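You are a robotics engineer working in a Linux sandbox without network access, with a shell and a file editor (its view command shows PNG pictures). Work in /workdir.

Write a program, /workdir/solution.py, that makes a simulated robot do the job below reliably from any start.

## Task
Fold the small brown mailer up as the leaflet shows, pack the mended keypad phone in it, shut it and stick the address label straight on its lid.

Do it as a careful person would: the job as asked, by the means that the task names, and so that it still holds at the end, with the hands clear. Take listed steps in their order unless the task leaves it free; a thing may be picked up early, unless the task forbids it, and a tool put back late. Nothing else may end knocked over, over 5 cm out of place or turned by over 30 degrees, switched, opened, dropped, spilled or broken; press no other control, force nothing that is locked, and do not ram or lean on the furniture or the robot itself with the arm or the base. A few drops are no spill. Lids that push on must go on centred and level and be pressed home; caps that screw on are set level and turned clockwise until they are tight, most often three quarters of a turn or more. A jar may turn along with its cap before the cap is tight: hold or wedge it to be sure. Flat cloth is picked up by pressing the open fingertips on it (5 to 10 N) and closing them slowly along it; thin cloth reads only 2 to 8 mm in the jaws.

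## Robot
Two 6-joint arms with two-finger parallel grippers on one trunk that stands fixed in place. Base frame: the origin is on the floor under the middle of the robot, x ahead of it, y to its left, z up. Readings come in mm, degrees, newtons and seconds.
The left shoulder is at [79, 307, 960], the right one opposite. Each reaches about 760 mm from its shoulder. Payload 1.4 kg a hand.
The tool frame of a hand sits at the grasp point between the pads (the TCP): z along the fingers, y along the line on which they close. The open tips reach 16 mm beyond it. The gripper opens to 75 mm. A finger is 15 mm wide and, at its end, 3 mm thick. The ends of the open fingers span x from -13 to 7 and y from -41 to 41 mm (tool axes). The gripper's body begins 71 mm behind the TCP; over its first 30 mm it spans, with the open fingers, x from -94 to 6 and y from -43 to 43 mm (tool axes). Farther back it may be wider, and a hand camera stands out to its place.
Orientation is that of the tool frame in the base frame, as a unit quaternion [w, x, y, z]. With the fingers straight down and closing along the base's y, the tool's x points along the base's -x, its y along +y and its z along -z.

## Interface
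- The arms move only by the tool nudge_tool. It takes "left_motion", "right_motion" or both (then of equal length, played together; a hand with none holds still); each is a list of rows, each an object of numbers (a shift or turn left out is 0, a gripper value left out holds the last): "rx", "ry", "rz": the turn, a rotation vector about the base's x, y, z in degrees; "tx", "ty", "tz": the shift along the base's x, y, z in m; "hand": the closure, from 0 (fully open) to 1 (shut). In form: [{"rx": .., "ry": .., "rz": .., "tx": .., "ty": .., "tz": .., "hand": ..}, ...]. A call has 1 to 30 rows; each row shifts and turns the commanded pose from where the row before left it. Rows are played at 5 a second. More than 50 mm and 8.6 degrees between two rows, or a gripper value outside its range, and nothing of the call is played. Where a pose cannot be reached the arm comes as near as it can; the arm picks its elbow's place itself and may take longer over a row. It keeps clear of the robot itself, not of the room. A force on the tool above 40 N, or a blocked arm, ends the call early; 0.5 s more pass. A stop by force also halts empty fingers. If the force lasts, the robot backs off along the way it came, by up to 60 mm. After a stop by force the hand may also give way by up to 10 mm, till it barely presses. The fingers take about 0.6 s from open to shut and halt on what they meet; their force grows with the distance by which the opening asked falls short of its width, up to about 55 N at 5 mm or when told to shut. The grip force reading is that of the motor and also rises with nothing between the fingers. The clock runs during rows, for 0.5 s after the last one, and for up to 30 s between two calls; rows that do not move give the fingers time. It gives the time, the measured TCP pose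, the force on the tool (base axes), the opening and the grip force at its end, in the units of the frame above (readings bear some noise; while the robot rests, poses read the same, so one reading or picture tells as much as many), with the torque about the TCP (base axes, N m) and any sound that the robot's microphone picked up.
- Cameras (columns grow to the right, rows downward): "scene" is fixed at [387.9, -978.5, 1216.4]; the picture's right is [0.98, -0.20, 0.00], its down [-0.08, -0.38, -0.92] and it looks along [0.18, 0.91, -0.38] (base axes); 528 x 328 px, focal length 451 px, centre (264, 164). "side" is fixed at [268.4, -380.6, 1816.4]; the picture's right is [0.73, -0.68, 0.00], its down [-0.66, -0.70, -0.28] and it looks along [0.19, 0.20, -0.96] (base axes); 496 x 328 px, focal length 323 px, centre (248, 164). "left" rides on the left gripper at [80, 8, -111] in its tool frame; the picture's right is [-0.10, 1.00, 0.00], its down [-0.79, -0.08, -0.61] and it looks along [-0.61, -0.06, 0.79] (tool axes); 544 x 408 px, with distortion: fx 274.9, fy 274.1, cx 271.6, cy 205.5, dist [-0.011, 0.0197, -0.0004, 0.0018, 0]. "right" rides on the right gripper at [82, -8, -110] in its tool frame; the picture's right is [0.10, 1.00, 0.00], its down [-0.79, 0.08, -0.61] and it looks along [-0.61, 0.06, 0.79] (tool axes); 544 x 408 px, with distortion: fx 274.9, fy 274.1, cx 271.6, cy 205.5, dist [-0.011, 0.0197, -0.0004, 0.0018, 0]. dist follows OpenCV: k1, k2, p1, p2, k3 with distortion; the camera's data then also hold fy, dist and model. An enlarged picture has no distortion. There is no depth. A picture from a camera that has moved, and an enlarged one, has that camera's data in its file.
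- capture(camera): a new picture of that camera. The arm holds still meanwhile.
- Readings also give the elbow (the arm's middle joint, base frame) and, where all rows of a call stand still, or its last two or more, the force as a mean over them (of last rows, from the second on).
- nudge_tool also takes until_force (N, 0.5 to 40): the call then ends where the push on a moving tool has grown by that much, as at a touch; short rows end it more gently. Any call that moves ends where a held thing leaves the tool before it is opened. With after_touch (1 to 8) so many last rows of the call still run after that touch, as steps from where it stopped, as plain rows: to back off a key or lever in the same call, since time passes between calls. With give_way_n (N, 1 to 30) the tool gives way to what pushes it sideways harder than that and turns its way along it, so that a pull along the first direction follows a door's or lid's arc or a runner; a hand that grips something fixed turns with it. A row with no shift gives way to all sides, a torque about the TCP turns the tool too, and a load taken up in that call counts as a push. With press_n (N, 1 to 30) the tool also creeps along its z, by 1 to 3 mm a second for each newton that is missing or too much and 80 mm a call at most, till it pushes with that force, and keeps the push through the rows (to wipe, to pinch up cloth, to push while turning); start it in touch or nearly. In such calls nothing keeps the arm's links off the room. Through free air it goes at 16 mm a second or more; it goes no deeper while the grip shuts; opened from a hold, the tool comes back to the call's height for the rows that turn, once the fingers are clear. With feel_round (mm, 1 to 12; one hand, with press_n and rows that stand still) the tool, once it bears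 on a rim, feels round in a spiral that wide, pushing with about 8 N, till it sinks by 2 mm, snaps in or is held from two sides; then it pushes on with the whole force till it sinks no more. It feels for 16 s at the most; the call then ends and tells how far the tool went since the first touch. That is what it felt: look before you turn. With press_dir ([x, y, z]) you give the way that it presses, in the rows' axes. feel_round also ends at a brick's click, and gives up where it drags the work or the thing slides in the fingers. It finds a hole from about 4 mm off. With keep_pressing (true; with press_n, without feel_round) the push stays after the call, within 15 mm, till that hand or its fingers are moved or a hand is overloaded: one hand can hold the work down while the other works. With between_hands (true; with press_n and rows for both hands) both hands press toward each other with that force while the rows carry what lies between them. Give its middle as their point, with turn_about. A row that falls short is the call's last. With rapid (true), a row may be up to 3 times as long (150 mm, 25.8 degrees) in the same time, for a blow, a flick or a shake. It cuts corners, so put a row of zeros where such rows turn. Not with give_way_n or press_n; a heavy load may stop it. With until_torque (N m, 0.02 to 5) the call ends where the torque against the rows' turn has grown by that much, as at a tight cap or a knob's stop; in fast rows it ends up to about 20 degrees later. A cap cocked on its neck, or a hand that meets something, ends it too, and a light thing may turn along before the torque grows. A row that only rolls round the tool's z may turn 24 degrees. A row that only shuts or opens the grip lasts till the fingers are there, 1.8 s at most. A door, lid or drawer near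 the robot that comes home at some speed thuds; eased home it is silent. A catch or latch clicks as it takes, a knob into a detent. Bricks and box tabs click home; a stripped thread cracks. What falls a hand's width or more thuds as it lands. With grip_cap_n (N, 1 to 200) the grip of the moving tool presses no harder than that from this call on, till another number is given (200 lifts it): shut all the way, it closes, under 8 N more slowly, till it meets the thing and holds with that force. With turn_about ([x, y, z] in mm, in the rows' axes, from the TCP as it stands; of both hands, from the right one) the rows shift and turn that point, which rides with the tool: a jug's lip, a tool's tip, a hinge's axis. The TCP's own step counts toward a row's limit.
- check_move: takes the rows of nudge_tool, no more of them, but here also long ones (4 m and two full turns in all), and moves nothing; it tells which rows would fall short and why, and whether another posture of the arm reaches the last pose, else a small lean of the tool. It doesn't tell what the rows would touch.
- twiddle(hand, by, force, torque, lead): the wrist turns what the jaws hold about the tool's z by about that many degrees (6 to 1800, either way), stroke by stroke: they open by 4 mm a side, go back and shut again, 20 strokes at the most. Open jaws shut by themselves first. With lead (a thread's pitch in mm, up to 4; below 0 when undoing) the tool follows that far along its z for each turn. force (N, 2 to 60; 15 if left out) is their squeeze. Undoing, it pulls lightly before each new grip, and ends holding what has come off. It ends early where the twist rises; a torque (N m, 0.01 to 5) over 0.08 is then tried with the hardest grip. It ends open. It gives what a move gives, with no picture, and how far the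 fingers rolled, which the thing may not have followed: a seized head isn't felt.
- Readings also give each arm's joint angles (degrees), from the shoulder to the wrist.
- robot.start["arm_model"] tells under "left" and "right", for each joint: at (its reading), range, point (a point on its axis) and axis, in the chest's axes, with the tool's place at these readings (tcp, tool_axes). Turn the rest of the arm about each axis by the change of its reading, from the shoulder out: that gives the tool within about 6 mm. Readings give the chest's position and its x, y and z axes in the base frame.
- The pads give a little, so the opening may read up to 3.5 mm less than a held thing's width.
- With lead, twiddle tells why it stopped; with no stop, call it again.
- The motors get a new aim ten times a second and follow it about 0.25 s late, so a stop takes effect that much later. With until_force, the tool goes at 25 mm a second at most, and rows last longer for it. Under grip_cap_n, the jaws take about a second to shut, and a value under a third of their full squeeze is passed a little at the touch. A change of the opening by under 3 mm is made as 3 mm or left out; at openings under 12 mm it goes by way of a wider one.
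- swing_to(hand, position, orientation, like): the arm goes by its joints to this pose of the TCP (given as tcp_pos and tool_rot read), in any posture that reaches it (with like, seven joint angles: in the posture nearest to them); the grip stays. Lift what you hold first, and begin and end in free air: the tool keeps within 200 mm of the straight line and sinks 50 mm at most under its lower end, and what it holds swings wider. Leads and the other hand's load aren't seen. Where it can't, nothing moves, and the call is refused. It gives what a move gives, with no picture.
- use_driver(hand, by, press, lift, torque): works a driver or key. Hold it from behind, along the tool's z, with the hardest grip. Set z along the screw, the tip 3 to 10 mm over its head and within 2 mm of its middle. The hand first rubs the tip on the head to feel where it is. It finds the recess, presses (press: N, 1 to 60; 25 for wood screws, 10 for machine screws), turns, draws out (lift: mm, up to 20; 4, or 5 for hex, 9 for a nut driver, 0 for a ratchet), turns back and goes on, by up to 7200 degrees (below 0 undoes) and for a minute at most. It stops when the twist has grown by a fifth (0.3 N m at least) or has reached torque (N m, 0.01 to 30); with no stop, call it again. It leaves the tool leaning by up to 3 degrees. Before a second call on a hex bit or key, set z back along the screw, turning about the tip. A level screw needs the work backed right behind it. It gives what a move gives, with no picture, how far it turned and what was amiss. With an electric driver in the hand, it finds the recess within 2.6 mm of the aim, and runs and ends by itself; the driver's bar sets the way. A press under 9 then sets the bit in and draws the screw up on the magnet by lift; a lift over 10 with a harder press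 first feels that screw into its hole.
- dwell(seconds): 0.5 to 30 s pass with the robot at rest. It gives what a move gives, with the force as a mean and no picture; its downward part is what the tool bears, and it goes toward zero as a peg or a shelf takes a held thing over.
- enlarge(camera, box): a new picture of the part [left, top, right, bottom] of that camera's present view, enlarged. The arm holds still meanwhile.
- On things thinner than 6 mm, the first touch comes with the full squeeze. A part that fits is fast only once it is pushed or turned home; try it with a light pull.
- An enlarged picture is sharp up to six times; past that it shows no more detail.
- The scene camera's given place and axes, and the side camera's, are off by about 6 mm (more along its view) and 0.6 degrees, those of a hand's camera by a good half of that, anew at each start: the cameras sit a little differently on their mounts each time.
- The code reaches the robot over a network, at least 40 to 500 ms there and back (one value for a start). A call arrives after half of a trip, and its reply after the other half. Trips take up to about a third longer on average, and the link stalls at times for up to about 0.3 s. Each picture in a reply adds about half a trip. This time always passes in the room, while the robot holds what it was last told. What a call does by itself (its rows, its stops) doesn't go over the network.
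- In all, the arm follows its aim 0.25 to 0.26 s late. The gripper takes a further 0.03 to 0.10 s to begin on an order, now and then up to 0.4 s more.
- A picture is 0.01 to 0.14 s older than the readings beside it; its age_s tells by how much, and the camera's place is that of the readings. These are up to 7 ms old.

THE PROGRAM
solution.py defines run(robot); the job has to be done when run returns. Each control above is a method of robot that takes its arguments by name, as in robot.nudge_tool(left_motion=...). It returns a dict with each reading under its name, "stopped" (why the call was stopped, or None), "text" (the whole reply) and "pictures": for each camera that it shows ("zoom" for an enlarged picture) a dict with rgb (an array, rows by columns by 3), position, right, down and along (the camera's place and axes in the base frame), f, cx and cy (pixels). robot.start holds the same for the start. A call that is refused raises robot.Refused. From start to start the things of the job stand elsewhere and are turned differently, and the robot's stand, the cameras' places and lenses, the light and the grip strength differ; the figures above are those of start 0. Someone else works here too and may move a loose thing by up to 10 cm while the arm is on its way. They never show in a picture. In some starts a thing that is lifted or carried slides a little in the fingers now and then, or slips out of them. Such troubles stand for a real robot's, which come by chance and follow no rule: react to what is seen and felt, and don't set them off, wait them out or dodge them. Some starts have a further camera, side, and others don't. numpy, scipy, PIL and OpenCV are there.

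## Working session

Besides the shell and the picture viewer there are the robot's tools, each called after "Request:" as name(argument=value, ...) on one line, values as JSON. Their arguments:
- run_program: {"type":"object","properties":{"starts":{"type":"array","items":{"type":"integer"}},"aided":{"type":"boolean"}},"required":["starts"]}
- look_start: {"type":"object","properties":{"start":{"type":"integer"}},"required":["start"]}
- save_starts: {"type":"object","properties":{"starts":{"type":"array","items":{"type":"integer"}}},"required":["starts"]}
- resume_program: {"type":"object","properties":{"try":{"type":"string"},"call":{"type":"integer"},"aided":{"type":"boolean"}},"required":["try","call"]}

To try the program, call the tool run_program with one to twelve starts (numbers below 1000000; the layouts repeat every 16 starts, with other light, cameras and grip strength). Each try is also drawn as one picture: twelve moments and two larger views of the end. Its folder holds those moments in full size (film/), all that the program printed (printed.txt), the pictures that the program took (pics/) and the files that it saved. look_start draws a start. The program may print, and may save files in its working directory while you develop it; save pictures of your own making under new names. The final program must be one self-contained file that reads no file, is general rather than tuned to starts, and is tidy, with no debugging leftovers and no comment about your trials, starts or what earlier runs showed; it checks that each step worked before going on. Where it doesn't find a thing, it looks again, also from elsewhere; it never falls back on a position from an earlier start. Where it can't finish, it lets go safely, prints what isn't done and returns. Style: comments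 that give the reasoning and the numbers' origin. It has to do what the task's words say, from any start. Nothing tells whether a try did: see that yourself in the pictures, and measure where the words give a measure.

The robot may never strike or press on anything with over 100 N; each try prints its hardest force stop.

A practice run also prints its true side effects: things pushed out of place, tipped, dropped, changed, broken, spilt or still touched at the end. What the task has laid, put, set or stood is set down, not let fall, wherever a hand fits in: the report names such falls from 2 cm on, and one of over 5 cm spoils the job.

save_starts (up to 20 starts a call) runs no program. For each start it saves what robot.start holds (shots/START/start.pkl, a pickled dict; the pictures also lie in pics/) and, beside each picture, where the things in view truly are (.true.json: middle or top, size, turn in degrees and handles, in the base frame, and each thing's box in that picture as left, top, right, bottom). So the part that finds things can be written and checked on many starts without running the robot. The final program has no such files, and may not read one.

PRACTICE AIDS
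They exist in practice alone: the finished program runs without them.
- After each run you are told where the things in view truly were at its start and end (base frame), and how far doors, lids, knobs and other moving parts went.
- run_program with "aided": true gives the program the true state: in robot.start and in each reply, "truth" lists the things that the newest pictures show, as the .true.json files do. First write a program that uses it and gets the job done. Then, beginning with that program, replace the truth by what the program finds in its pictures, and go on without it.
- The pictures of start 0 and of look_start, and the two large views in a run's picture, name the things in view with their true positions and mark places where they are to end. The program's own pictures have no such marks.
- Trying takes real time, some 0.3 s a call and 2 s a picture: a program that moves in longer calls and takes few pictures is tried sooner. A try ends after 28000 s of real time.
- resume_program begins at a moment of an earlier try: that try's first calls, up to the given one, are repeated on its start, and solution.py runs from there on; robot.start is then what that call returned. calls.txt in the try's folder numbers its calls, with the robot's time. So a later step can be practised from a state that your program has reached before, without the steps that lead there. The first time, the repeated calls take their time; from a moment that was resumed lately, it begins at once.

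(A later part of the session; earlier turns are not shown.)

```bash
cd /workdir; wc -l src/*; cat src/90_job.py
```

```text
   176 src/10_geometry.py
    67 src/20_card.py
   258 src/30_arm.py
   175 src/40_room.py
    92 src/45_moves.py
   174 src/50_views.py
   129 src/55_things.py
   150 src/60_tracking.py
   103 src/70_survey.py
   149 src/75_pushing.py
   337 src/80_folding.py
   161 src/85_finishing.py
   107 src/86_label.py
   171 src/88_stations.py
   119 src/90_job.py
  2368 total


# ---------------------------------------------------------------------------------------------------- the job
ESSENTIAL = ("prop_back", "lift_side", "roll_side", "pack", "shut_lid")  # what follows makes no sense without these


class Job(Stager):
    def __init__(self, robot):
        super().__init__(robot)
        self.tries, self.slides, self.packed, self.labelled = Counter(), Counter(), False, False

    def to_do(self):
        """The steps that the mailer still needs, in order: method, arguments and most tries."""
        a = self.angles
        if not (self.latched(-1) or self.latched(1)):
            if a["back"] < 22:
                for name in ("Lin", "Rin", "front"):
                    if a[name] < (20 if name == "front" else 17):
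                        yield "pinch", (name,), 7
                if a["front"] < 30:
                    yield "lift_front", (), 4
                yield "prop_back", (), 4
            ears = [a[letter + ear] for letter in "LR" for ear in ("fear", "bear")]
            if max(ears) < 45:
                if a["back"] < 62:
                    yield "raise_back", (), 3
                if a["front"] < 72:
                    yield "raise_front", (), 3
        for side in (1, -1):
            for wall in ("back", "front"):
                if a[LETTER[side] + wall[0] + "ear"] < 70 and not self.latched(side):
                    yield "fold_ear", (side, wall), 3
        for side in (-1, 1):
            if not self.latched(side):
                if a[LETTER[side] + "wing"] > 14:
                    yield "flatten_wing", (side,), 3
                if self.flap(side) < 16:
                    yield "pinch", (LETTER[side] + "in",), 10
                if a[LETTER[side] + "out"] < 25:
                    yield "lift_side", (side,), 4
                yield "roll_side", (side,), 5
        if not self.packed:
            yield "pack", (), 4
        if not self.shut():
            for side in (1, -1):
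                if a[LETTER[side] + "wing"] < 82:  # it would land on the side wall
                    yield "fold_wing", (side,), 2 if a[LETTER[side] + "wing"] > 70 else 4
            if a["tuck"] < 42:
                yield "fold_tuck", (), 3
            yield "shut_lid", (), 5
        if not self.labelled:
            yield "stick_label", (), 4

    def advance(self):
        """Does one thing toward the first step that is open. False if none is left that may be tried."""
        for name, arguments, most in self.to_do():
            if self.tries[name, arguments] < most:
                break
            if name in ESSENTIAL:
                return False
        else:
            return False

        def step():
            return getattr(self, name)(*arguments)

        dev_log(">>", name, *arguments)  #DEV
        goal = self.station(step) if self.slides[name, arguments] < 6 else None
        if not self.packed and self.tries["carry_phone"] < 5:
            spot = self.phone_place([xy_yaw(self.M)] if goal is None else self.way(goal, ["phone"])[0])
            if spot is not None:
                dev_log("  move phone", xy_yaw(spot))  #DEV
                self.tries["carry_phone"] += 1
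                list(self.carry_phone(spot))
                return True
        if goal is not None:
            self.slides[name, arguments] += 1
            way, leeway = self.way(goal)
            dev_log("  way", round(leeway))  #DEV
            if leeway > -5 and np.linalg.norm((way[-1] - way[0]) * (1, 1, 3)) > 15:
                self.slide(way)
                return True
        self.tries[name, arguments] += 1
        list(step())
        self.labelled |= name == "stick_label"
        return True

    def withdraw(self):
        """After a step that went wrong: no more load, fingers open, hands up."""
        for arm in self.arms.values():
            if arm.pose()[2, 3] < TABLE + 215:
                try:
                    self.go(arm, [arm.pose()] * 2, min(OPEN, arm.width + 20), rest=0)
                    self.via(arm, [shift(arm.goal, 35 * EZ - 30 * arm.goal[:3, 2])], step=12, rest=0)
                except Failed:
                    continue

    def finish(self):
        while True:
            dev_checkpoint(self)  #DEV
            try:
                if not self.advance():
                    return
            except Failed as failure:
                dev_log("  FAILED", failure)  #DEV
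                self.withdraw()
            try:
                self.look()
            except Failed as failure:
                dev_log("  LOOK FAILED", failure)  #DEV
                self.withdraw()
                self.look()


def run(robot):
    job = Job(robot)
    job.survey()
    job.park()
    job.finish()
```

```bash
cd /workdir; cat src/70_survey.py src/60_tracking.py
```

```text
# ---------------------------------------------------------------------------------------------------- looking round
class Surveyor(Mover):
    """Finds the things on the bench."""

    def picture(self, arm):
        return View(self.rig.call("capture", camera=arm.name)["pictures"][arm.name], arm.pose() @ arm.mount)

    def overview(self, back):
        """A picture from each hand, high over its half of the bench; the more `back`, the farther out it looks."""
        self.travel_both({side: place(AHEAD @ hand_turn(side, (0, back, 0)), (290 + 2 * back, -190 * side, 980))
                          for side in HANDS}, 0, cap=20, rest=2)
        return [self.picture(arm) for arm in self.arms.values()]

    def calibration_poses(self, arm, count, seed):
        """Poses that see the blank from 200 to 290 mm above it, with joint angles as unlike each other as can be."""
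        rng, n = np.random.default_rng(seed), 1500
        R = AHEAD @ hand_turn(arm.side, rng.uniform((-20, -15, -30), (45, 45, 110), (n, 3)))
        sight = R @ (-0.45, 0, 0.89)  # a little above the middle of the picture, where the fingers are not
        target = apply(self.M, (0, 30, 0)) + lifted(rng.uniform(-40, 40, (n, 2)))
        T = place(R, target + sight * (rng.uniform(200, 290, n) / sight[:, 2])[:, None], arm.mount[:3, 3])
        x, y, z = T[:, :3, 3].T
        T = T[(z > 870) & (z < 1050) & (x > 200) & (x < 500) & (np.abs(y) < 330)]  # above the feeder, short of the leaflet
        T = T[self.spare(arm, T[:, None], 0, other=self.standing(self.arms[-arm.side])) > 5][:60]
        if len(T) < count:
            raise Failed("the blank lies where the cameras cannot see it well")
        q = np.array([arm.chain.inverse(t, arm.q)[0] for t in T])
        scaled = (q - q.mean(0)) / q.std(0)
        chosen = [np.argmax((scaled ** 2).sum(1))]
        while len(chosen) < count:
            chosen.append(np.argmax(np.min([((scaled - scaled[k]) ** 2).sum(1) for k in chosen], 0)))
        return T[sorted(chosen, key=lambda k: q[k, 5])]

    def parking(self, side):
        return place(AHEAD @ hand_turn(side, (10, 5, 20)), (320, self.M[1, 3] / 2 - 320 * side, 940))

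    def park(self):
        self.travel_both({side: self.parking(side) for side in HANDS}, 0, cap=20, rest=0)

    def calibrate(self):
        sightings = []
        for side, arm in self.arms.items():
            aside = place(AHEAD @ hand_turn(-side, (10, 10, 20)), (290, 420 * side, 960))
            self.travel_both({-side: aside, side: arm.goal}, 0)
            for T in self.calibration_poses(arm, 7, 0):
                self.travel(arm, T, rest=2)
                view = self.picture(arm)
                fit = camera_from_blank(view, self.M)
                if fit:
                    sightings.append((arm, arm.bent(), *fit))
        self.M, misfits = calibrate_arms(self.arms, self.M, sightings)
        dev_log("  misfits", misfits)  #DEV

    def note_phone(self, phone):
        self.phone, self.blocks["phone"] = phone, (shift(phone, EZ * PHONE[2] / 2), PHONE / 2)
        corners = apply(inv(self.M) @ phone, lifted(rectangle(*PHONE[:2])))
        self.packed = self.angles["front"] > 80 and (np.abs(corners[:, :2]) < (88, 55)).all()
        if self.packed:
            del self.blocks["phone"]

    def note_label(self, label):
        self.label = label
        self.blocks["feeder"] = (label @ pose(None, (0, LABEL_OUT, -FEEDER[2] / 2)), FEEDER / 2)
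        self.blocks["label"] = (label, np.r_[LABEL / 2, 1])

    def survey(self):
        for arm in self.arms.values():
            self.rig.anchor(arm)
        views = self.overview(5) + self.overview(35)
        fixed = [View(p, camera_pose(p)) for name, p in self.rig.robot.start["pictures"].items() if name not in HANDS.values()]
        self.M, score = find_blank(views + fixed)
        self.calibrate()
        views = self.overview(5) + self.overview(35)
        self.white = {side: view.white for side, view in zip(self.arms, views)}
        dev_gauge(self)  #DEV
        dev_dump("overview2", views, self.M)  #DEV
        self.near, self.left, foot = find_bench(views, self.M)
        board = foot @ about((0, 0, 0), EX, LEAFLET_SLOPE) @ pose(None, (0, LEAFLET[1] / 2, -40))
        self.blocks["leaflet"] = (board, np.r_[LEAFLET / 2, 40])
        self.note_phone(find_phone(views))
        self.note_label(find_label(views))
        dev_log("  bench", self.near, self.left, xy_yaw(foot), "phone", xy_yaw(self.phone), "label", xy_yaw(self.label))  #DEV

    def viewpoint(self, arm, target, like, other=()):
        """A pose that has the target in the upper part of the picture, above the fingers. like: hand_tilt and distance."""
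        def make(x):
            R = AHEAD @ hand_tilt(arm.side, x[:, 0], x[:, 1])
            camera = target - R @ (-sin(15), 0, cos(15)) * x[:, 2:]
            return inv(self.M) @ place(R, camera, arm.mount[:3, 3])[:, None]

        return self.M @ self.best(arm, make, like, [15, 25, 60], 0, other=other)[0][0]

    def look(self):
        """Each hand sees the mailer aslant from its own side."""
        height = max(apply(F, lifted(PANELS[name].outline.points))[:, 2].max() for name, F in frames(self.angles).items())
        target, like = apply(self.M, (0, 45 if self.angles["back"] < 50 else 5, min(height / 3, 45))), [27, 55, 335]
        left = self.viewpoint(self.arms[-1], target, like)
        right = self.viewpoint(self.arms[1], target, like, swept(self.arms[-1], [left], 0))
        self.travel_both({-1: left, 1: right}, 0, cap=20, rest=2)
        views = [self.picture(arm) for arm in self.arms.values()]
        dev_look(self, views)  #DEV
        self.park()


# ---------------------------------------------------------------------------------------------------- reading the folds
def panel_tables():
    """Points round all panels with their tangents and panel numbers; and the panel at each mm of the blank."""
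    rims = [edge_samples(panel.outline.points, 5) for panel in PANELS.values()]
    grid = ground_grid((0, 0), (260, 260), 0, 1)
    distances = np.array([panel.outline.distance(grid) for panel in PANELS.values()])
    return (np.vstack([points for points, _ in rims]) - EZ * CARD / 2, np.vstack([along for _, along in rims]),
            np.repeat(range(len(rims)), [len(points) for points, _ in rims]),
            np.where(distances.min(0) < 0.8, distances.argmin(0), -1))


RIM, RIM_ALONG, RIM_PANEL, OWNER = panel_tables()


def hangs_on(name, crease):
    return name is not None and (name == crease or hangs_on(PANELS[name].parent, crease))


MOVES_WITH = np.array([[hangs_on(name, crease) for crease in CREASES] for name in PANELS])
Contour = namedtuple("Contour", "points outward panel pixels normals lengths free")


def panel_poses(M, angles):
    return M @ np.array(list(frames(angles).values()))


def contour(view, F):
    """The edges of the card that a view should show with the panels at F. `free` ones have no card behind them."""
    R, camera = F[RIM_PANEL, :3, :3], view.T[:3, 3]
    points, along = (np.einsum("nij,nj->ni", R, v) for v in (RIM, RIM_ALONG))
    points, face = points + F[RIM_PANEL, :3, 3], R[:, :, 2]
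    outward = unit(np.cross(along, points - camera))
    outward *= np.sign((outward * np.cross(along, face)).sum(1, keepdims=True))
    points += face * CARD / 2 * np.sign((outward * face).sum(1, keepdims=True))  # the face that stands out farther
    pixels = view.project(points)
    k = np.flatnonzero(view.inside(pixels, 4) & (view.sample(view.hidden, pixels) < 0.1))
    # How far behind each point a ray that passes just outside it meets another panel.
    rays = points[k] + 2.5 * outward[k] - camera
    origins, ways = np.einsum("pji,pj->pi", F[:, :3, :3], camera - F[:, :3, 3]), rays @ F[:, :3, :3]
    nearest, numbers = np.full(len(k), np.inf), np.arange(len(F))[:, None]
    for z in (0, -CARD):
        t = (z - origins[:, None, 2]) / (ways[..., 2] + 1e-9)
        i, j = (np.clip(origins[:, None, axis] + t * ways[..., axis] + 260.5, 0, 520).astype(int) for axis in (0, 1))
        nearest = np.minimum(nearest, np.where((OWNER[j, i] == numbers) & (RIM_PANEL[k] != numbers), t, np.inf).min(0))
    behind = (nearest - 1) * np.linalg.norm(rays, axis=1)
    k, behind = k[behind > 9], behind[behind > 9]
    tangents = view.project(points[k] + along[k]) - pixels[k]
    normals = unit(tangents)[:, ::-1] * (-1, 1)
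    normals *= np.sign(((view.project(points[k] + outward[k]) - pixels[k]) * normals).sum(1, keepdims=True))
    return Contour(points[k], outward[k], RIM_PANEL[k], pixels[k], normals, 5 * np.linalg.norm(tangents, axis=1), np.isinf(behind))


def edge_strength(view, edge, steps):
    """How clearly the picture has each edge at these pixel steps outward, from 0 to about 1."""
    probes = edge.pixels[:, None] + np.r_[steps - 1, steps + 1][:, None] * edge.normals[:, None]
    fall = np.subtract(*np.split(view.sample(view.marks, probes), 2, 1))
    return np.where(edge.free[:, None], np.maximum(fall[..., 0], 0) / 0.25, np.abs(fall[..., 1]) / 0.25)


def agreement(views, M, angles):
    """How well a state of the mailer explains the pictures, in pixels of edge found."""
    F, score = panel_poses(M, angles), 0
    corners = [apply(T, lifted(panel.outline.points, z)) for T, panel in zip(F, PANELS.values()) for z in (0, -CARD)]
    for view in views:
        edge, mask = contour(view, F), np.zeros(view.card.shape, np.uint8)
        score += edge.lengths @ (np.minimum(edge_strength(view, edge, np.arange(-1.5, 2)).max(1), 1) - 0.45)
        pixels = np.int32((view.project(np.vstack(corners)) - 0.5) * 16)
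        for polygon in np.split(pixels, np.cumsum([len(c) for c in corners])[:-1]):
            cv2.fillPoly(mask, [polygon], 1, shift=4)
        score += cv2.mean(view.card, mask)[0] * cv2.countNonZero(mask) / 6
    return score


def refine(views, M, angles, expected, reaches):
    """Moves the mailer, its creases and a little the cameras onto the nearest edges. Gives M, angles and the share found."""
    angles, turns, wide = dict(angles), np.zeros((len(views), 3)), 0.0
    cameras, n = [view.T for view in views], 3 + len(CREASES)
    for reach in reaches:
        F, rows, errors, weights = panel_poses(M, angles), [], [], []
        hinges = np.array([apply(T, PANELS[name].hinge) for T, name in zip(F[1:], CREASES)])
        pivots = np.array([T[:3, :3] @ PANELS[name].axis for T, name in zip(F[1:], CREASES)]) * RAD
        for k, view in enumerate(views):
            edge, steps = contour(view, F), np.arange(-reach, reach + 0.01, 0.25)
            strength = edge_strength(view, edge, steps)
            best = (np.minimum(strength, 1) * (1 - 0.3 * np.abs(steps) / reach) + 0.05 * strength).argmax(1)
            near = np.maximum(strength - 0.6 * strength[np.arange(len(best)), best, None], 0) * (np.abs(steps - steps[best, None]) < 2)
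            errors.append(near @ steps / (near.sum(1) + 1e-9) - wide * edge.free)
            weights.append(np.clip(2 * strength.max(1) - 0.6, 0, 1) * edge.lengths / 8 * np.where(edge.free, 1, 0.5))
            gain = edge.outward * ((view.project(edge.points + edge.outward) - edge.pixels) * edge.normals).sum(1, keepdims=True)
            J = np.zeros((len(gain), n + 3 * len(views) + 1))
            J[:, :2], J[:, 2], J[:, -1] = gain[:, :2], np.cross(edge.points - M[:3, 3], gain)[:, 2] * RAD, edge.free
            J[:, 3:n] = np.einsum("nck,ck->nc", np.cross(edge.points[:, None] - hinges, gain[:, None]), pivots) * MOVES_WITH[edge.panel]
            J[:, n + 3 * k:n + 3 * k + 3] = np.cross(gain, edge.points - view.T[:3, 3]) * RAD
            rows.append(J)
        J, error, weight = np.vstack(rows), np.concatenate(errors), np.concatenate(weights)
        astray = np.array([expected[name] - angles[name] for name in CREASES])
        pull = np.r_[0, 0, 0, astray * (np.abs(astray) < 12), -turns.ravel(), -wide]
        firmness = np.r_[30, 30, 10, [4] * len(CREASES), [0.15] * turns.size, 0.3] ** -2.0
        x = np.zeros(len(pull))
        for _ in range(4):
            w = weight / (1 + ((error - J @ x) / (0.3 + reach / 5)) ** 2)
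            x = np.linalg.solve(J.T * w @ J + np.diag(firmness), J.T * w @ error + firmness * pull)
        M, turns, wide = level(*(xy_yaw(M) + x[:3])), turns + x[n:-1].reshape(-1, 3), wide + x[-1]
        angles.update({name: angles[name] + change for name, change in zip(CREASES, x[3:n])})
        for view, T, turn in zip(views, cameras, turns):
            view.T = pose(from_rotvec(turn * RAD) @ T[:3, :3], T[:3, 3])
    found = (np.abs(error - J @ x) < 1.5) & (weight > 0)
    return M, angles, found[J[:, -1] > 0].mean()


def locate(views, M, angles, far, turn):
    """The place within `far` mm and `turn` degrees of M where the least of the card would show as something else."""
    grid = ground_grid((0, 73), (192, 168), 0, 16).reshape(-1, 3)
    points = np.vstack([apply(F, grid[PANELS[name].outline.distance(grid) < 0]) for name, F in frames(angles).items()])
    images = [cv2.GaussianBlur(np.minimum(view.card, 0.2), (0, 0), 2) for view in views]
    best, spans = xy_yaw(M), np.array([far, far, turn], float)
    while spans[0] > 5:
        steps = np.stack(np.meshgrid(*(np.linspace(-s, s, 2 * max(2, int(s / p)) + 1) for s, p in zip(spans, (20, 20, 8)))), -1)
        places = best + steps.reshape(-1, 3)
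        scores = np.concatenate([sum(view.seen_from_above(image, spread_out(points, some, TABLE + CARD)).sum(1)
                                     for view, image in zip(views, images)) for some in np.array_split(places, len(places) // 100)])
        best, spans = places[scores.argmax()], np.minimum(spans / 2.5, (16, 16, 6))
    return level(*best)


def trials(angles):
    """For each crease, other states of the mailer: that crease turned, alone or with the next one turned back."""
    for name in CREASES:
        low, high = {"lid": (-36, 92), "wing": (-60, 108)}.get(name.lstrip("LR"), (0, 126))
        states = [{**angles, name: angle} for angle in range(low, high + 1, 6)]
        child = {"back": "lid", "lid": "tuck", "Lout": "Lin", "Rout": "Rin", "Ltop": "Lin", "Rtop": "Rin"}.get(name)
        yield name, states + [{**state, child: angles[name] + angles[child] - state[name]} for state in states if child]


def read_mailer(views, M, expected, far=50, turn=24):
    """The mailer's place and creases, and the share of its outline that the pictures bear out."""
    def merit(angles):  # a crease leaves what is expected of it only for 30 pixels of edge, so hidden ones stay
        return agreement(views, M, angles) - sum(min(2 * abs(angles[name] - expected[name]), 30) for name in CREASES)

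    M, angles, share = refine(views, locate(views, M, expected, far, turn), expected, expected, (9, 7, 5, 3))
    for _ in range(3):
        before = dict(angles)
        for k in range(len(CREASES)):
            angles = max([angles] + list(trials(angles))[k][1], key=merit)
        if angles == before:
            break
        M, angles, share = refine(views, M, angles, expected, (7, 5, 3))
    return refine(views, M, angles, expected, (3, 2.5, 2))
```

```bash
cd /workdir; cat src/10_geometry.py src/20_card.py src/30_arm.py
```

```text
"""Fold the mailer, pack the phone, shut the lid and stick the address label on it.

The hand cameras first find the flat blank, whose known outline also calibrates both arms. From then on the
program goes round one loop: look at the mailer (its place and the angle of every crease), pick the first step of
the leaflet that is not yet done, plan it against a model of arms, card and surroundings, and do it. So every step
is checked by the next look, and repeated where it did not take.

Units are mm, degrees and N. A pose is a 4x4 matrix. The mailer's frame has its origin in the middle of the base's
upper face, X to the right wall, Y to the back wall and Z up. "side" is +1 for right and -1 for left.
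"""
from collections import Counter, namedtuple

import cv2
import numpy as np
from scipy.optimize import least_squares
from scipy.spatial import cKDTree
from scipy.spatial.transform import Rotation

RAD = np.pi / 180
EX, EY, EZ = np.eye(3)
TABLE = 740.0  # height of the bench, as the fixed cameras see it; the calibration refers both arms to it
CARD = 3.0  # thickness of the card


class Failed(Exception):
    """A step cannot be planned, or did not go as planned."""


class Stopped(Failed):
    """The robot has ended a move early."""


# ---------------------------------------------------------------------------------------------------- geometry
def unit(v):
    v = np.asarray(v, float)
    return v / (np.linalg.norm(v, axis=-1, keepdims=True) + 1e-12)


def sin(degrees):
    return np.sin(np.radians(degrees))


def cos(degrees):
    return np.cos(np.radians(degrees))


def wrap(degrees):
    return (degrees + 180) % 360 - 180


def from_rotvec(v):
    return cv2.Rodrigues(np.asarray(v, float))[0]


def rot(axis, degrees):
    return from_rotvec(unit(axis) * degrees * RAD)


def turned(order, *degrees):
    """Turns about the named axes, each riding on those before it. Takes whole arrays of angles."""
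    angles = np.stack(np.broadcast_arrays(*degrees), -1)
    turns = Rotation.from_euler(order, angles.reshape(-1, len(order)), degrees=True)
    return turns.as_matrix().reshape(angles.shape[:-1] + (3, 3))


def vector(*parts):
    return np.stack(np.broadcast_arrays(*parts), -1).astype(float)


def pose(R=None, p=(0, 0, 0)):
    T = np.eye(4)
    T[:3, 3] = p
    if R is not None:
        T[:3, :3] = R
    return T


def level(x, y, yaw, z=TABLE + CARD):
    """Pose of something that lies level; by default at the height of the mailer's frame."""
    return pose(rot(EZ, yaw), (x, y, z))


def spread_out(points, places, z):
    """The points of a thing at each of many places (x, y, yaw)."""
    return points @ np.swapaxes(turned("ZX", places[..., 2], 0), -1, -2) + lifted(places[..., None, :2], z)


def xy_yaw(T):
    return np.array([T[0, 3], T[1, 3], np.arctan2(T[1, 0], T[0, 0]) / RAD])


def inv(T):
    return pose(T[:3, :3].T, -T[:3, :3].T @ T[:3, 3])


def apply(T, points):
    return np.asarray(points, float) @ T[:3, :3].T + T[:3, 3]


def shift(T, by):
    T = np.array(T)
    T[..., :3, 3] += by
    return T


def about(point, axis, degrees):
    """The turn about a line."""
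    R = rot(axis, degrees)
    return pose(R, point - R @ np.asarray(point, float))


def diff(A, B):
    """Shift and rotation vector (radians) that lead from B to A."""
    return np.r_[A[:3, 3] - B[:3, 3], Rotation.from_matrix(A[:3, :3] @ B[:3, :3].T).as_rotvec()]


def line(A, B, step=30, turn=6):
    """Poses from after A up to B, at most step and turn apart."""
    d = diff(B, A)
    n = int(np.ceil(max(1, np.linalg.norm(d[:3]) / step, np.linalg.norm(d[3:]) / RAD / turn)))
    return [pose(from_rotvec(d[3:] * k / n) @ A[:3, :3], A[:3, 3] + d[:3] * k / n) for k in range(1, n + 1)]


def axes(z, x):
    """The rotation with this z axis and an x axis as near to x as can be."""
    z = unit(z)
    x = unit(x - z * np.dot(x, z))
    return np.stack([x, np.cross(z, x), z], 1)


def between(table, u):
    """The row u of a table of key values; a fractional u lies between two rows."""
    return np.array([np.interp(u, np.arange(len(table)), column) for column in np.transpose(table)])


def mirrored(half):
    """A whole outline from its right half."""
    return np.array(list(half) + [(-x, y) for x, y in half[::-1] if x], float)


def rectangle(length, width):
    return np.array([(1, -1), (1, 1), (-1, 1), (-1, -1)]) * (length / 2, width / 2)


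def lifted(points, z=0.0):
    points = np.asarray(points, float)
    return np.concatenate([points, np.full(points.shape[:-1] + (1,), z)], -1)


def edge_samples(outline, step):
    """Points along an anticlockwise outline, and the way it runs at each."""
    points, along = [], []
    for a, b in zip(outline, np.roll(outline, -1, 0)):
        length = np.linalg.norm(b - a)
        n = max(1, int(length / step)) * (length >= 5)
        points += [a + (b - a) * (k + 0.5) / n for k in range(n)]
        along += [(b - a) / length] * n
    return lifted(points), lifted(along)


class Outline:
    """A flat shape with a table of the distance to its edge (below 0 inside), at 1 mm."""
    MARGIN = 70

    def __init__(self, points):
        self.points = np.array(points, float)
        self.low = np.floor(self.points.min(0)) - self.MARGIN
        size = np.ceil(self.points.max(0) + self.MARGIN - self.low).astype(int)
        mask = np.zeros(size[::-1] * 2, np.uint8)
        cv2.fillPoly(mask, [np.int32((self.points - self.low) * 32)], 1, shift=4)
        inside, outside = (cv2.distanceTransform(m, cv2.DIST_L2, cv2.DIST_MASK_PRECISE) for m in (mask, 1 - mask))
        self.field = (outside - inside)[::2, ::2].T / 2

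    def distance(self, p):
        i, j = (np.clip(np.rint(p[..., k] - self.low[k]), 0, self.field.shape[k] - 1).astype(int) for k in (0, 1))
        return self.field[i, j]


# ---------------------------------------------------------------------------------------------------- the mailer
# The cut of the blank, measured in pictures taken from straight above: its right half, from the thumb notch in the
# front wall round to the middle of the tuck flap.
BLANK = mirrored([
    (0, -91.1), (5.6, -92.6), (9.6, -96.6), (11.1, -102), (90.8, -102), (90.8, -100), (114, -98.4), (140, -84.4),
    (140, -60.5), (137, -57.3), (137, -55.1), (142, -55.1), (142, -51.6), (194.3, -48.5), (194.3, -38),
    (196.4, -36.5), (196.4, -20.5), (194.3, -19), (194.3, 19), (196.4, 20.5), (196.4, 36.5), (194.3, 38),
    (194.3, 48.5), (142, 51.6), (142, 55.1), (137, 55.1), (137, 57.3), (140, 60.5), (140, 84.4), (114, 98.4),
    (90.8, 100), (90.8, 101.5), (83, 101.5), (83, 105.5), (89, 106.8), (100, 113.9), (109.6, 126.3), (116.4, 139.3),
    (121, 149.3), (121, 186.5), (82.4, 200.2), (82.4, 206.3), (77.5, 206.3), (77.5, 228.5), (75.2, 235.8),
    (70.8, 242), (64.6, 246.2), (57.5, 248.4), (0, 248.4)])
BLANK_SHAPE = Outline(BLANK)
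LETTER = {1: "R", -1: "L"}


class Panel:
    """A stiff part of the blank. It hangs on its parent by a crease through `hinge`, and lies toward `outward`."""

    def __init__(self, parent, hinge, outward, points):
        self.parent, self.outline = parent, Outline(points)
        self.hinge = np.array([*hinge, -CARD / 2])
        self.axis = np.array([outward[1], -outward[0], 0.0])


def cut_panels():
    """Parents come before their children. A crease reads 0 when flat and 90 when folded up."""
    panels = {
        "base": Panel(None, (0, 0), (0, 1), rectangle(186, 108)),
        "front": Panel("base", (0, -54), (0, -1), mirrored([(0, -91), (8, -94), (11, -102), (90.8, -102), (90.8, -54)])),
        "back": Panel("base", (0, 54), (0, 1), mirrored([(90.8, 54), (90.8, 101.7)])),
        "lid": Panel("back", (0, 102), (0, 1), mirrored([(82.4, 102), (82.4, 206.5)])),
        "tuck": Panel("lid", (0, 207), (0, 1), mirrored(
            [(77.5, 207), (77.5, 228.5), (75.2, 235.8), (70.8, 242), (64.6, 246.2), (57.5, 248.4)]))}
    ear = [(90, 57.3), (137, 57.3), (140, 60.5), (140, 84.4), (114, 98.4), (90, 100)]
    # On either side: front and back ear, outer wall, wall top, inner wall with its two tabs, and the lid's wing.
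    halves = {
        "fear": ("front", 90, [(x, -y) for x, y in ear[::-1]]),
        "bear": ("back", 90, ear),
        "out": ("base", 93, [(93, -55.1), (141, -55.1), (141, 55.1), (93, 55.1)]),
        "top": ("out", 141, [(141, -51.6), (148, -51.3), (148, 51.3), (141, 51.6)]),
        "in": ("top", 148, [(148, -51.3), (194.3, -48.5), (194.3, -38), (196.4, -36.5), (196.4, -20.5), (194.3, -19),
                            (194.3, 19), (196.4, 20.5), (196.4, 36.5), (194.3, 38), (194.3, 48.5), (148, 51.3)]),
        "wing": ("lid", 82, [(82, 105.5), (89, 106.8), (100, 113.9), (109.6, 126.3), (116.4, 139.3), (121, 149.3),
                             (121, 186.5), (82, 200.2)])}
    for side, letter in LETTER.items():
        for name, (parent, x, points) in halves.items():
            panels[letter + name] = Panel(letter + parent if parent in halves else parent, (side * x, 0), (side, 0),
                                          [(side * a, b) for a, b in points[::side]])
    return panels


PANELS = cut_panels()
CREASES = list(PANELS)[1:]


def frames(angles):
    """For each panel, the pose that takes a point of the flat blank to the mailer's frame.

    The angle "tilt" rocks the whole mailer about the front crease.
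    """
    out = {"base": about((0, -54, -CARD), EX, angles.get("tilt", 0))}
    for name in CREASES:
        panel = PANELS[name]
        out[name] = out[panel.parent] @ about(panel.hinge, panel.axis, angles.get(name, 0))
    return out


# ---------------------------------------------------------------------------------------------------- the arms
HANDS = {-1: "left", 1: "right"}
JOINTS = [0, 1, 3, 4, 5, 6]  # the third of the seven readings belongs to no joint
OPEN = 75.0
TIP = np.array([0, 0, 16.0])  # the point between the fingertips, in the tool's frame
# What the joints do under load, from the readings beside camera poses: the servo's stiffness (N m per radian), the
# give of the link that no reading shows (radians per N m), its slack, and the lag that friction usually causes.
SERVO = np.array([80, 80, 80, 10, 10, 10.0])
GIVE = np.array([0, 0.045, -0.07, 0.72, 0.85, 0]) * RAD
SLACK = np.array([-0.165, -0.07, -0.04, -0.02, -0.06, -0.03]) * RAD
FRICTION = np.array([0.2, 1.0, 0.95, 0.75, 0.7, 0.6]) * RAD
MASSES = np.array([1.47, 0.98, 0.47, 0.40, 0.55])  # kg: upper arm, forearm, two wrist links, gripper
SHOULDER_TILT = -0.9  # both shoulder mounts nod by about this much


def place(R, p, point=TIP):
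    """Tool poses with the rotations R that put a point of the tool at p. Takes whole arrays."""
    R = np.asarray(R)
    p = np.asarray(p, float) - (R @ np.asarray(point, float)[..., None])[..., 0]
    T = np.zeros(p.shape[:-1] + (4, 4))
    T[..., :3, :3], T[..., :3, 3], T[..., 3, 3] = R, p, 1
    return T


def read_pose(reply, hand):
    w, x, y, z = reply[hand + "_tool_rot"]
    return pose(Rotation.from_quat([x, y, z, w]).as_matrix(), reply[hand + "_tcp_pos"])


def camera_pose(picture):
    R = np.stack([picture["right"], picture["down"], picture["along"]], 1)
    return pose(Rotation.from_matrix(R).as_matrix(), picture["position"])


class Chain:
    """The arm as its readings see it. Joint angles are in radians."""

    def __init__(self, model, chest):
        self.home = np.radians(model["at"])[JOINTS]
        self.limits = np.radians(model["range"])[JOINTS]
        self.points = np.array(model["point"])[JOINTS] + chest
        self.axes = unit(np.array(model["axis"])[JOINTS])
        R = Rotation.from_matrix(np.array(model["tool_axes"]).T).as_matrix()
        self.tool = pose(R, np.array(model["tcp"]) + chest)

    def links(self, q):
        """The tool's pose, and a point on each joint's axis and its direction."""
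        R, p, points, directions = np.eye(3), np.zeros(3), np.empty((6, 3)), np.empty((6, 3))
        for i in range(6):
            points[i], directions[i] = R @ self.points[i] + p, R @ self.axes[i]
            R = R @ from_rotvec(self.axes[i] * (q[i] - self.home[i]))
            p = points[i] - R @ self.points[i]
        return pose(R, p) @ self.tool, points, directions

    def forward(self, q):
        return self.links(q)[0]

    def jacobian(self, q):
        T, points, directions = self.links(q)
        return T, np.vstack([np.cross(directions, T[:3, 3] - points).T, directions.T])

    def inverse(self, T, q, limited=True):
        """Joint angles for T, from q on, and the mm that they fall short (a radian counts as 200 mm)."""
        weights = np.array([1, 1, 1, 200, 200, 200.0])
        for _ in range(40):
            now, J = self.jacobian(q)
            error, J = diff(T, now) * weights, J * weights[:, None]
            if np.abs(error).max() < 0.01:
                break
            step = np.linalg.solve(J.T @ J + 10 * np.eye(6), J.T @ error)
            q = q + step * min(1, 0.4 / np.abs(step).max())
            q = np.clip(q, *self.limits.T) if limited else q
        return q, np.linalg.norm(error)


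class Arm:
    """One soft arm: where its tool truly is, and what to command so that it gets somewhere and pushes there.

    A joint stops short of its command by its friction, and gives way to a load like a spring. Both are added to
    the commands beforehand, which makes the arm exact in free air and lets it press with a chosen force.
    """

    def __init__(self, side, start):
        self.side, self.name = side, HANDS[side]
        self.chain = Chain(start["arm_model"][self.name], np.round(start["chest position"], -1))
        self.read(start)
        self.command_q = self.q.copy()
        self.nominal_mount = inv(read_pose(start, self.name)) @ camera_pose(start["pictures"][self.name])
        self.offset, self.friction = np.zeros(6), FRICTION.copy()
        self.doubt = np.tile(np.diag([0.15, 0.3]) ** 2 * RAD ** 2, (6, 1, 1))  # of offset and friction
        self.opening, self.load, self.travelled = OPEN, np.zeros(9), np.zeros(6)
        self.cargo = None  # points of a thing that it carries, in the tool's frame
        self.calibrate(np.eye(18)[16] * SHOULDER_TILT)
        self.restart(start)

    def calibrate(self, x):
        """x: six joint zeros, shift and turn of the camera's mount, shift and turn of the shoulder."""
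        shoulder = pose(None, self.chain.points[0])
        self.zero = x[:6] * RAD
        self.mount = self.nominal_mount @ pose(from_rotvec(x[9:12] * RAD), x[6:9])
        self.base = shoulder @ pose(from_rotvec(x[15:18] * RAD), x[12:15]) @ inv(shoulder)
        self.goal, self.goal_q = self.pose(), self.q.copy()

    def read(self, reply):
        rough = np.radians(reply[self.name + "_joint angles"])[JOINTS]
        self.q = self.chain.inverse(read_pose(reply, self.name), rough, limited=False)[0]
        self.width = reply[self.name + "_width"]

    def restart(self, reply):
        """After a stop, the robot takes the place it has reached for its command, though not exactly."""
        self.command, self.command_q = read_pose(reply, self.name), self.q.copy()
        self.goal, self.goal_q = self.pose(), self.q.copy()
        self.heading, self.adrift = np.zeros(6), True

    def gravity(self, q):
        T, points, directions = self.chain.links(q)
        centres = np.array([points[1:3].mean(0), points[2:4].mean(0), points[4], points[5], apply(T, (-45, 0, -110))])
        borne = MASSES * (np.arange(1, 6) >= np.arange(6)[:, None])
        lever = ((centres - points[:, None]) * borne[..., None]).sum(1) / 1000
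        return -9.81 * (directions[:, 0] * lever[:, 1] - directions[:, 1] * lever[:, 0])

    def friction_at(self, q):
        """The shoulder's friction grows with the weight it bears."""
        return self.friction + np.eye(6)[1] * 0.13 * RAD * (abs(self.gravity(q)[1]) - 7)

    def bent(self):
        """The joint angles with the give and slack that the readings miss."""
        lag, friction = self.command_q - self.q, self.friction_at(self.q)
        torque = SERVO * (lag - self.offset - np.clip(lag - self.offset, -friction, friction))
        return self.q + GIVE * (self.gravity(self.q) - torque) + SLACK * np.clip(lag / FRICTION, -1, 1)

    def pose(self):
        return self.base @ self.chain.forward(self.bent() + self.zero)

    def compliance(self, point):
        """How far a point of the tool gives way, in mm per N."""
        T, J = self.chain.jacobian(self.q)
        moves = J[:3] + np.cross(J[3:].T, T[:3, :3] @ point).T
        return moves @ np.diag(1 / SERVO + GIVE) @ moves.T / 1000

    def plan(self, path, loads):
        """The poses to command for a path of true poses. A load is force, point of the tool, and torque (N mm)."""
        q, resting, heading, travelled, commands = self.goal_q, self.q, self.heading, np.zeros(6), []
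        for T, load in zip(path, loads):
            q, short = self.chain.inverse(inv(self.base) @ T, q + self.zero + GIVE * self.gravity(q))
            if short > 15:
                raise Failed(f"the {self.name} arm does not reach")
            q = q - self.zero - GIVE * self.gravity(q)
            step = q - resting
            moving = np.abs(step) > 0.12 * RAD
            travelled = np.where(moving & (np.sign(step) != heading), 0, travelled) + np.abs(step) * moving
            heading, resting = np.where(moving, np.sign(step), heading), np.where(moving, q, resting)
            wrench = np.r_[load[:3], np.cross(T[:3, :3] @ load[3:6], load[:3]) + load[6:]]
            spring = self.chain.jacobian(q)[1].T @ wrench / 1000 * (1 / SERVO + GIVE)
            commands.append(q + self.offset + heading * (0.9 * self.friction_at(q) - SLACK) + spring)
        state = dict(goal=path[-1], goal_q=q, heading=heading, travelled=travelled, load=loads[-1], command_q=commands[-1])
        return [self.chain.forward(c) for c in commands], state

    def learn(self):
        """After a move through free air, a Kalman filter per joint updates its offset and its friction."""
        lag = self.command_q - self.q - self.offset - self.heading * self.friction_at(self.q)
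        self.doubt += np.diag([0.05, 0.03]) ** 2 * RAD ** 2
        for i in np.flatnonzero(self.travelled > 0.8 * RAD):
            seen = np.array([1, self.heading[i]])
            gain = self.doubt[i] @ seen / (seen @ self.doubt[i] @ seen + (0.2 * RAD) ** 2)
            self.offset[i] += gain[0] * np.clip(lag[i], -RAD, RAD)
            self.friction[i] += gain[1] * np.clip(lag[i], -RAD, RAD)
            self.doubt[i] -= np.outer(gain, seen @ self.doubt[i])


def load(force, point=TIP, torque=(0, 0, 0)):
    """What a point of the tool is to exert."""
    return np.r_[force, point, torque].astype(float)


def padded(values, n):
    values = list(values)
    return values + values[-1:] * (n - len(values))


class Rig:
    """Both arms behind the robot's calls."""

    def __init__(self, robot):
        self.robot = robot
        self.arms = {side: Arm(side, robot.start) for side in HANDS}
        self.stopped, self.heard = None, ""

    def call(self, name, **arguments):
        reply = getattr(self.robot, name)(**arguments)
        dev_call(self, name, reply)  #DEV
        if "left_tcp_pos" in reply:
            for arm in self.arms.values():
                arm.read(reply)
        return reply

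    def play(self, moves, rest=1, free=False, cap=None, resumes=4):
        """moves: arm -> (true poses, openings, loads), one row each; shorter lists hold their last value."""
        n = max(len(path) for path, _, _ in moves.values())
        moves = {arm: [padded(values, n) for values in move] for arm, move in moves.items()}
        plans = {arm: arm.plan(path, loads) for arm, (path, _, loads) in moves.items()}
        rows, source = {arm: [] for arm in moves}, []
        for k in range(n):
            steps = {arm: diff(plan[k], plan[k - 1] if k else arm.command) for arm, (plan, _) in plans.items()}
            parts = int(np.ceil(max(max(1, np.linalg.norm(d[:3]) / 49, np.linalg.norm(d[3:]) / RAD / 8.5)
                                    for d in steps.values())))  # a row may have 50 mm and 8.6 degrees
            source += [k] * parts
            for arm, d in steps.items():
                row = np.r_[d[:3] / parts / 1000, d[3:] / RAD / parts, np.clip(1 - moves[arm][1][k] / OPEN, 0, 1)]
                rows[arm] += [dict(zip(("tx", "ty", "tz", "rx", "ry", "rz", "hand"), row.tolist()))] * parts
        source += [n - 1] * rest
        for arm, (plan, state) in plans.items():
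            vars(arm).update(state, command=plan[-1], opening=moves[arm][1][-1])
            rows[arm] += [{"hand": rows[arm][-1]["hand"]}] * rest
        options, self.heard = {} if cap is None else {"grip_cap_n": cap}, ""
        for first in range(0, len(source), 30):
            reply = self.call("nudge_tool", **{a.name + "_motion": rows[a][first:first + 30] for a in moves}, **options)
            self.stopped, self.heard = reply["stopped"], self.heard + reply["text"]
            if self.stopped:
                # A stop lets go of both arms' commands, also of an arm that only stood and pressed.
                for arm in self.arms.values():
                    if arm not in moves and arm.load[:3].any():
                        moves[arm] = [[arm.goal] * n, [arm.opening] * n, [arm.load] * n]
                    arm.restart(reply)
                # Card that slips off a finger counts as a thing lost, but is no reason to stop folding.
                if "left the tool" in self.stopped and resumes:
                    row = [int(word) for word in self.stopped.split() if word.isdigit()][:1] or [1]
                    k = source[min(first + row[0], len(source)) - 1]
                    left = {arm: [values[k:] for values in move] for arm, move in moves.items()}
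                    return self.play(left, rest, False, cap, resumes - 1)
                raise Stopped(self.stopped)
        for arm in moves:
            arm.adrift |= f"{arm.name} hand out of reach" in self.heard
            if free and arm.adrift and not arm.load[:3].any():
                self.anchor(arm)
            elif free:
                arm.learn()

    def anchor(self, arm):
        """Rows are relative, so after a stop the robot's command is not exactly known. A swing sets it anew."""
        arm.command_q = arm.command_q - arm.offset
        arm.command = arm.chain.forward(arm.command_q)
        x, y, z, w = Rotation.from_matrix(arm.command[:3, :3]).as_quat().tolist()
        try:
            self.call("swing_to", hand=arm.name, position=arm.command[:3, 3].tolist(), orientation=[w, x, y, z],
                      like=np.insert(np.degrees(arm.command_q), 2, 0).tolist())
        except self.robot.Refused as refusal:
            dev_log("  swing refused", refusal)  #DEV
            arm.restart(self.call("dwell", seconds=0.5))
            return
        arm.offset, arm.adrift = np.zeros(6), False
        arm.doubt[:, 0], arm.doubt[:, :, 0], arm.doubt[:, 0, 0] = 0, 0, (0.15 * RAD) ** 2
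        dev_log("  anchored", arm.name, *[(a.command_q - a.q) / RAD for a in self.arms.values()], verbose=True)  #DEV

    def dwell(self, seconds):
        self.call("dwell", seconds=seconds)
```

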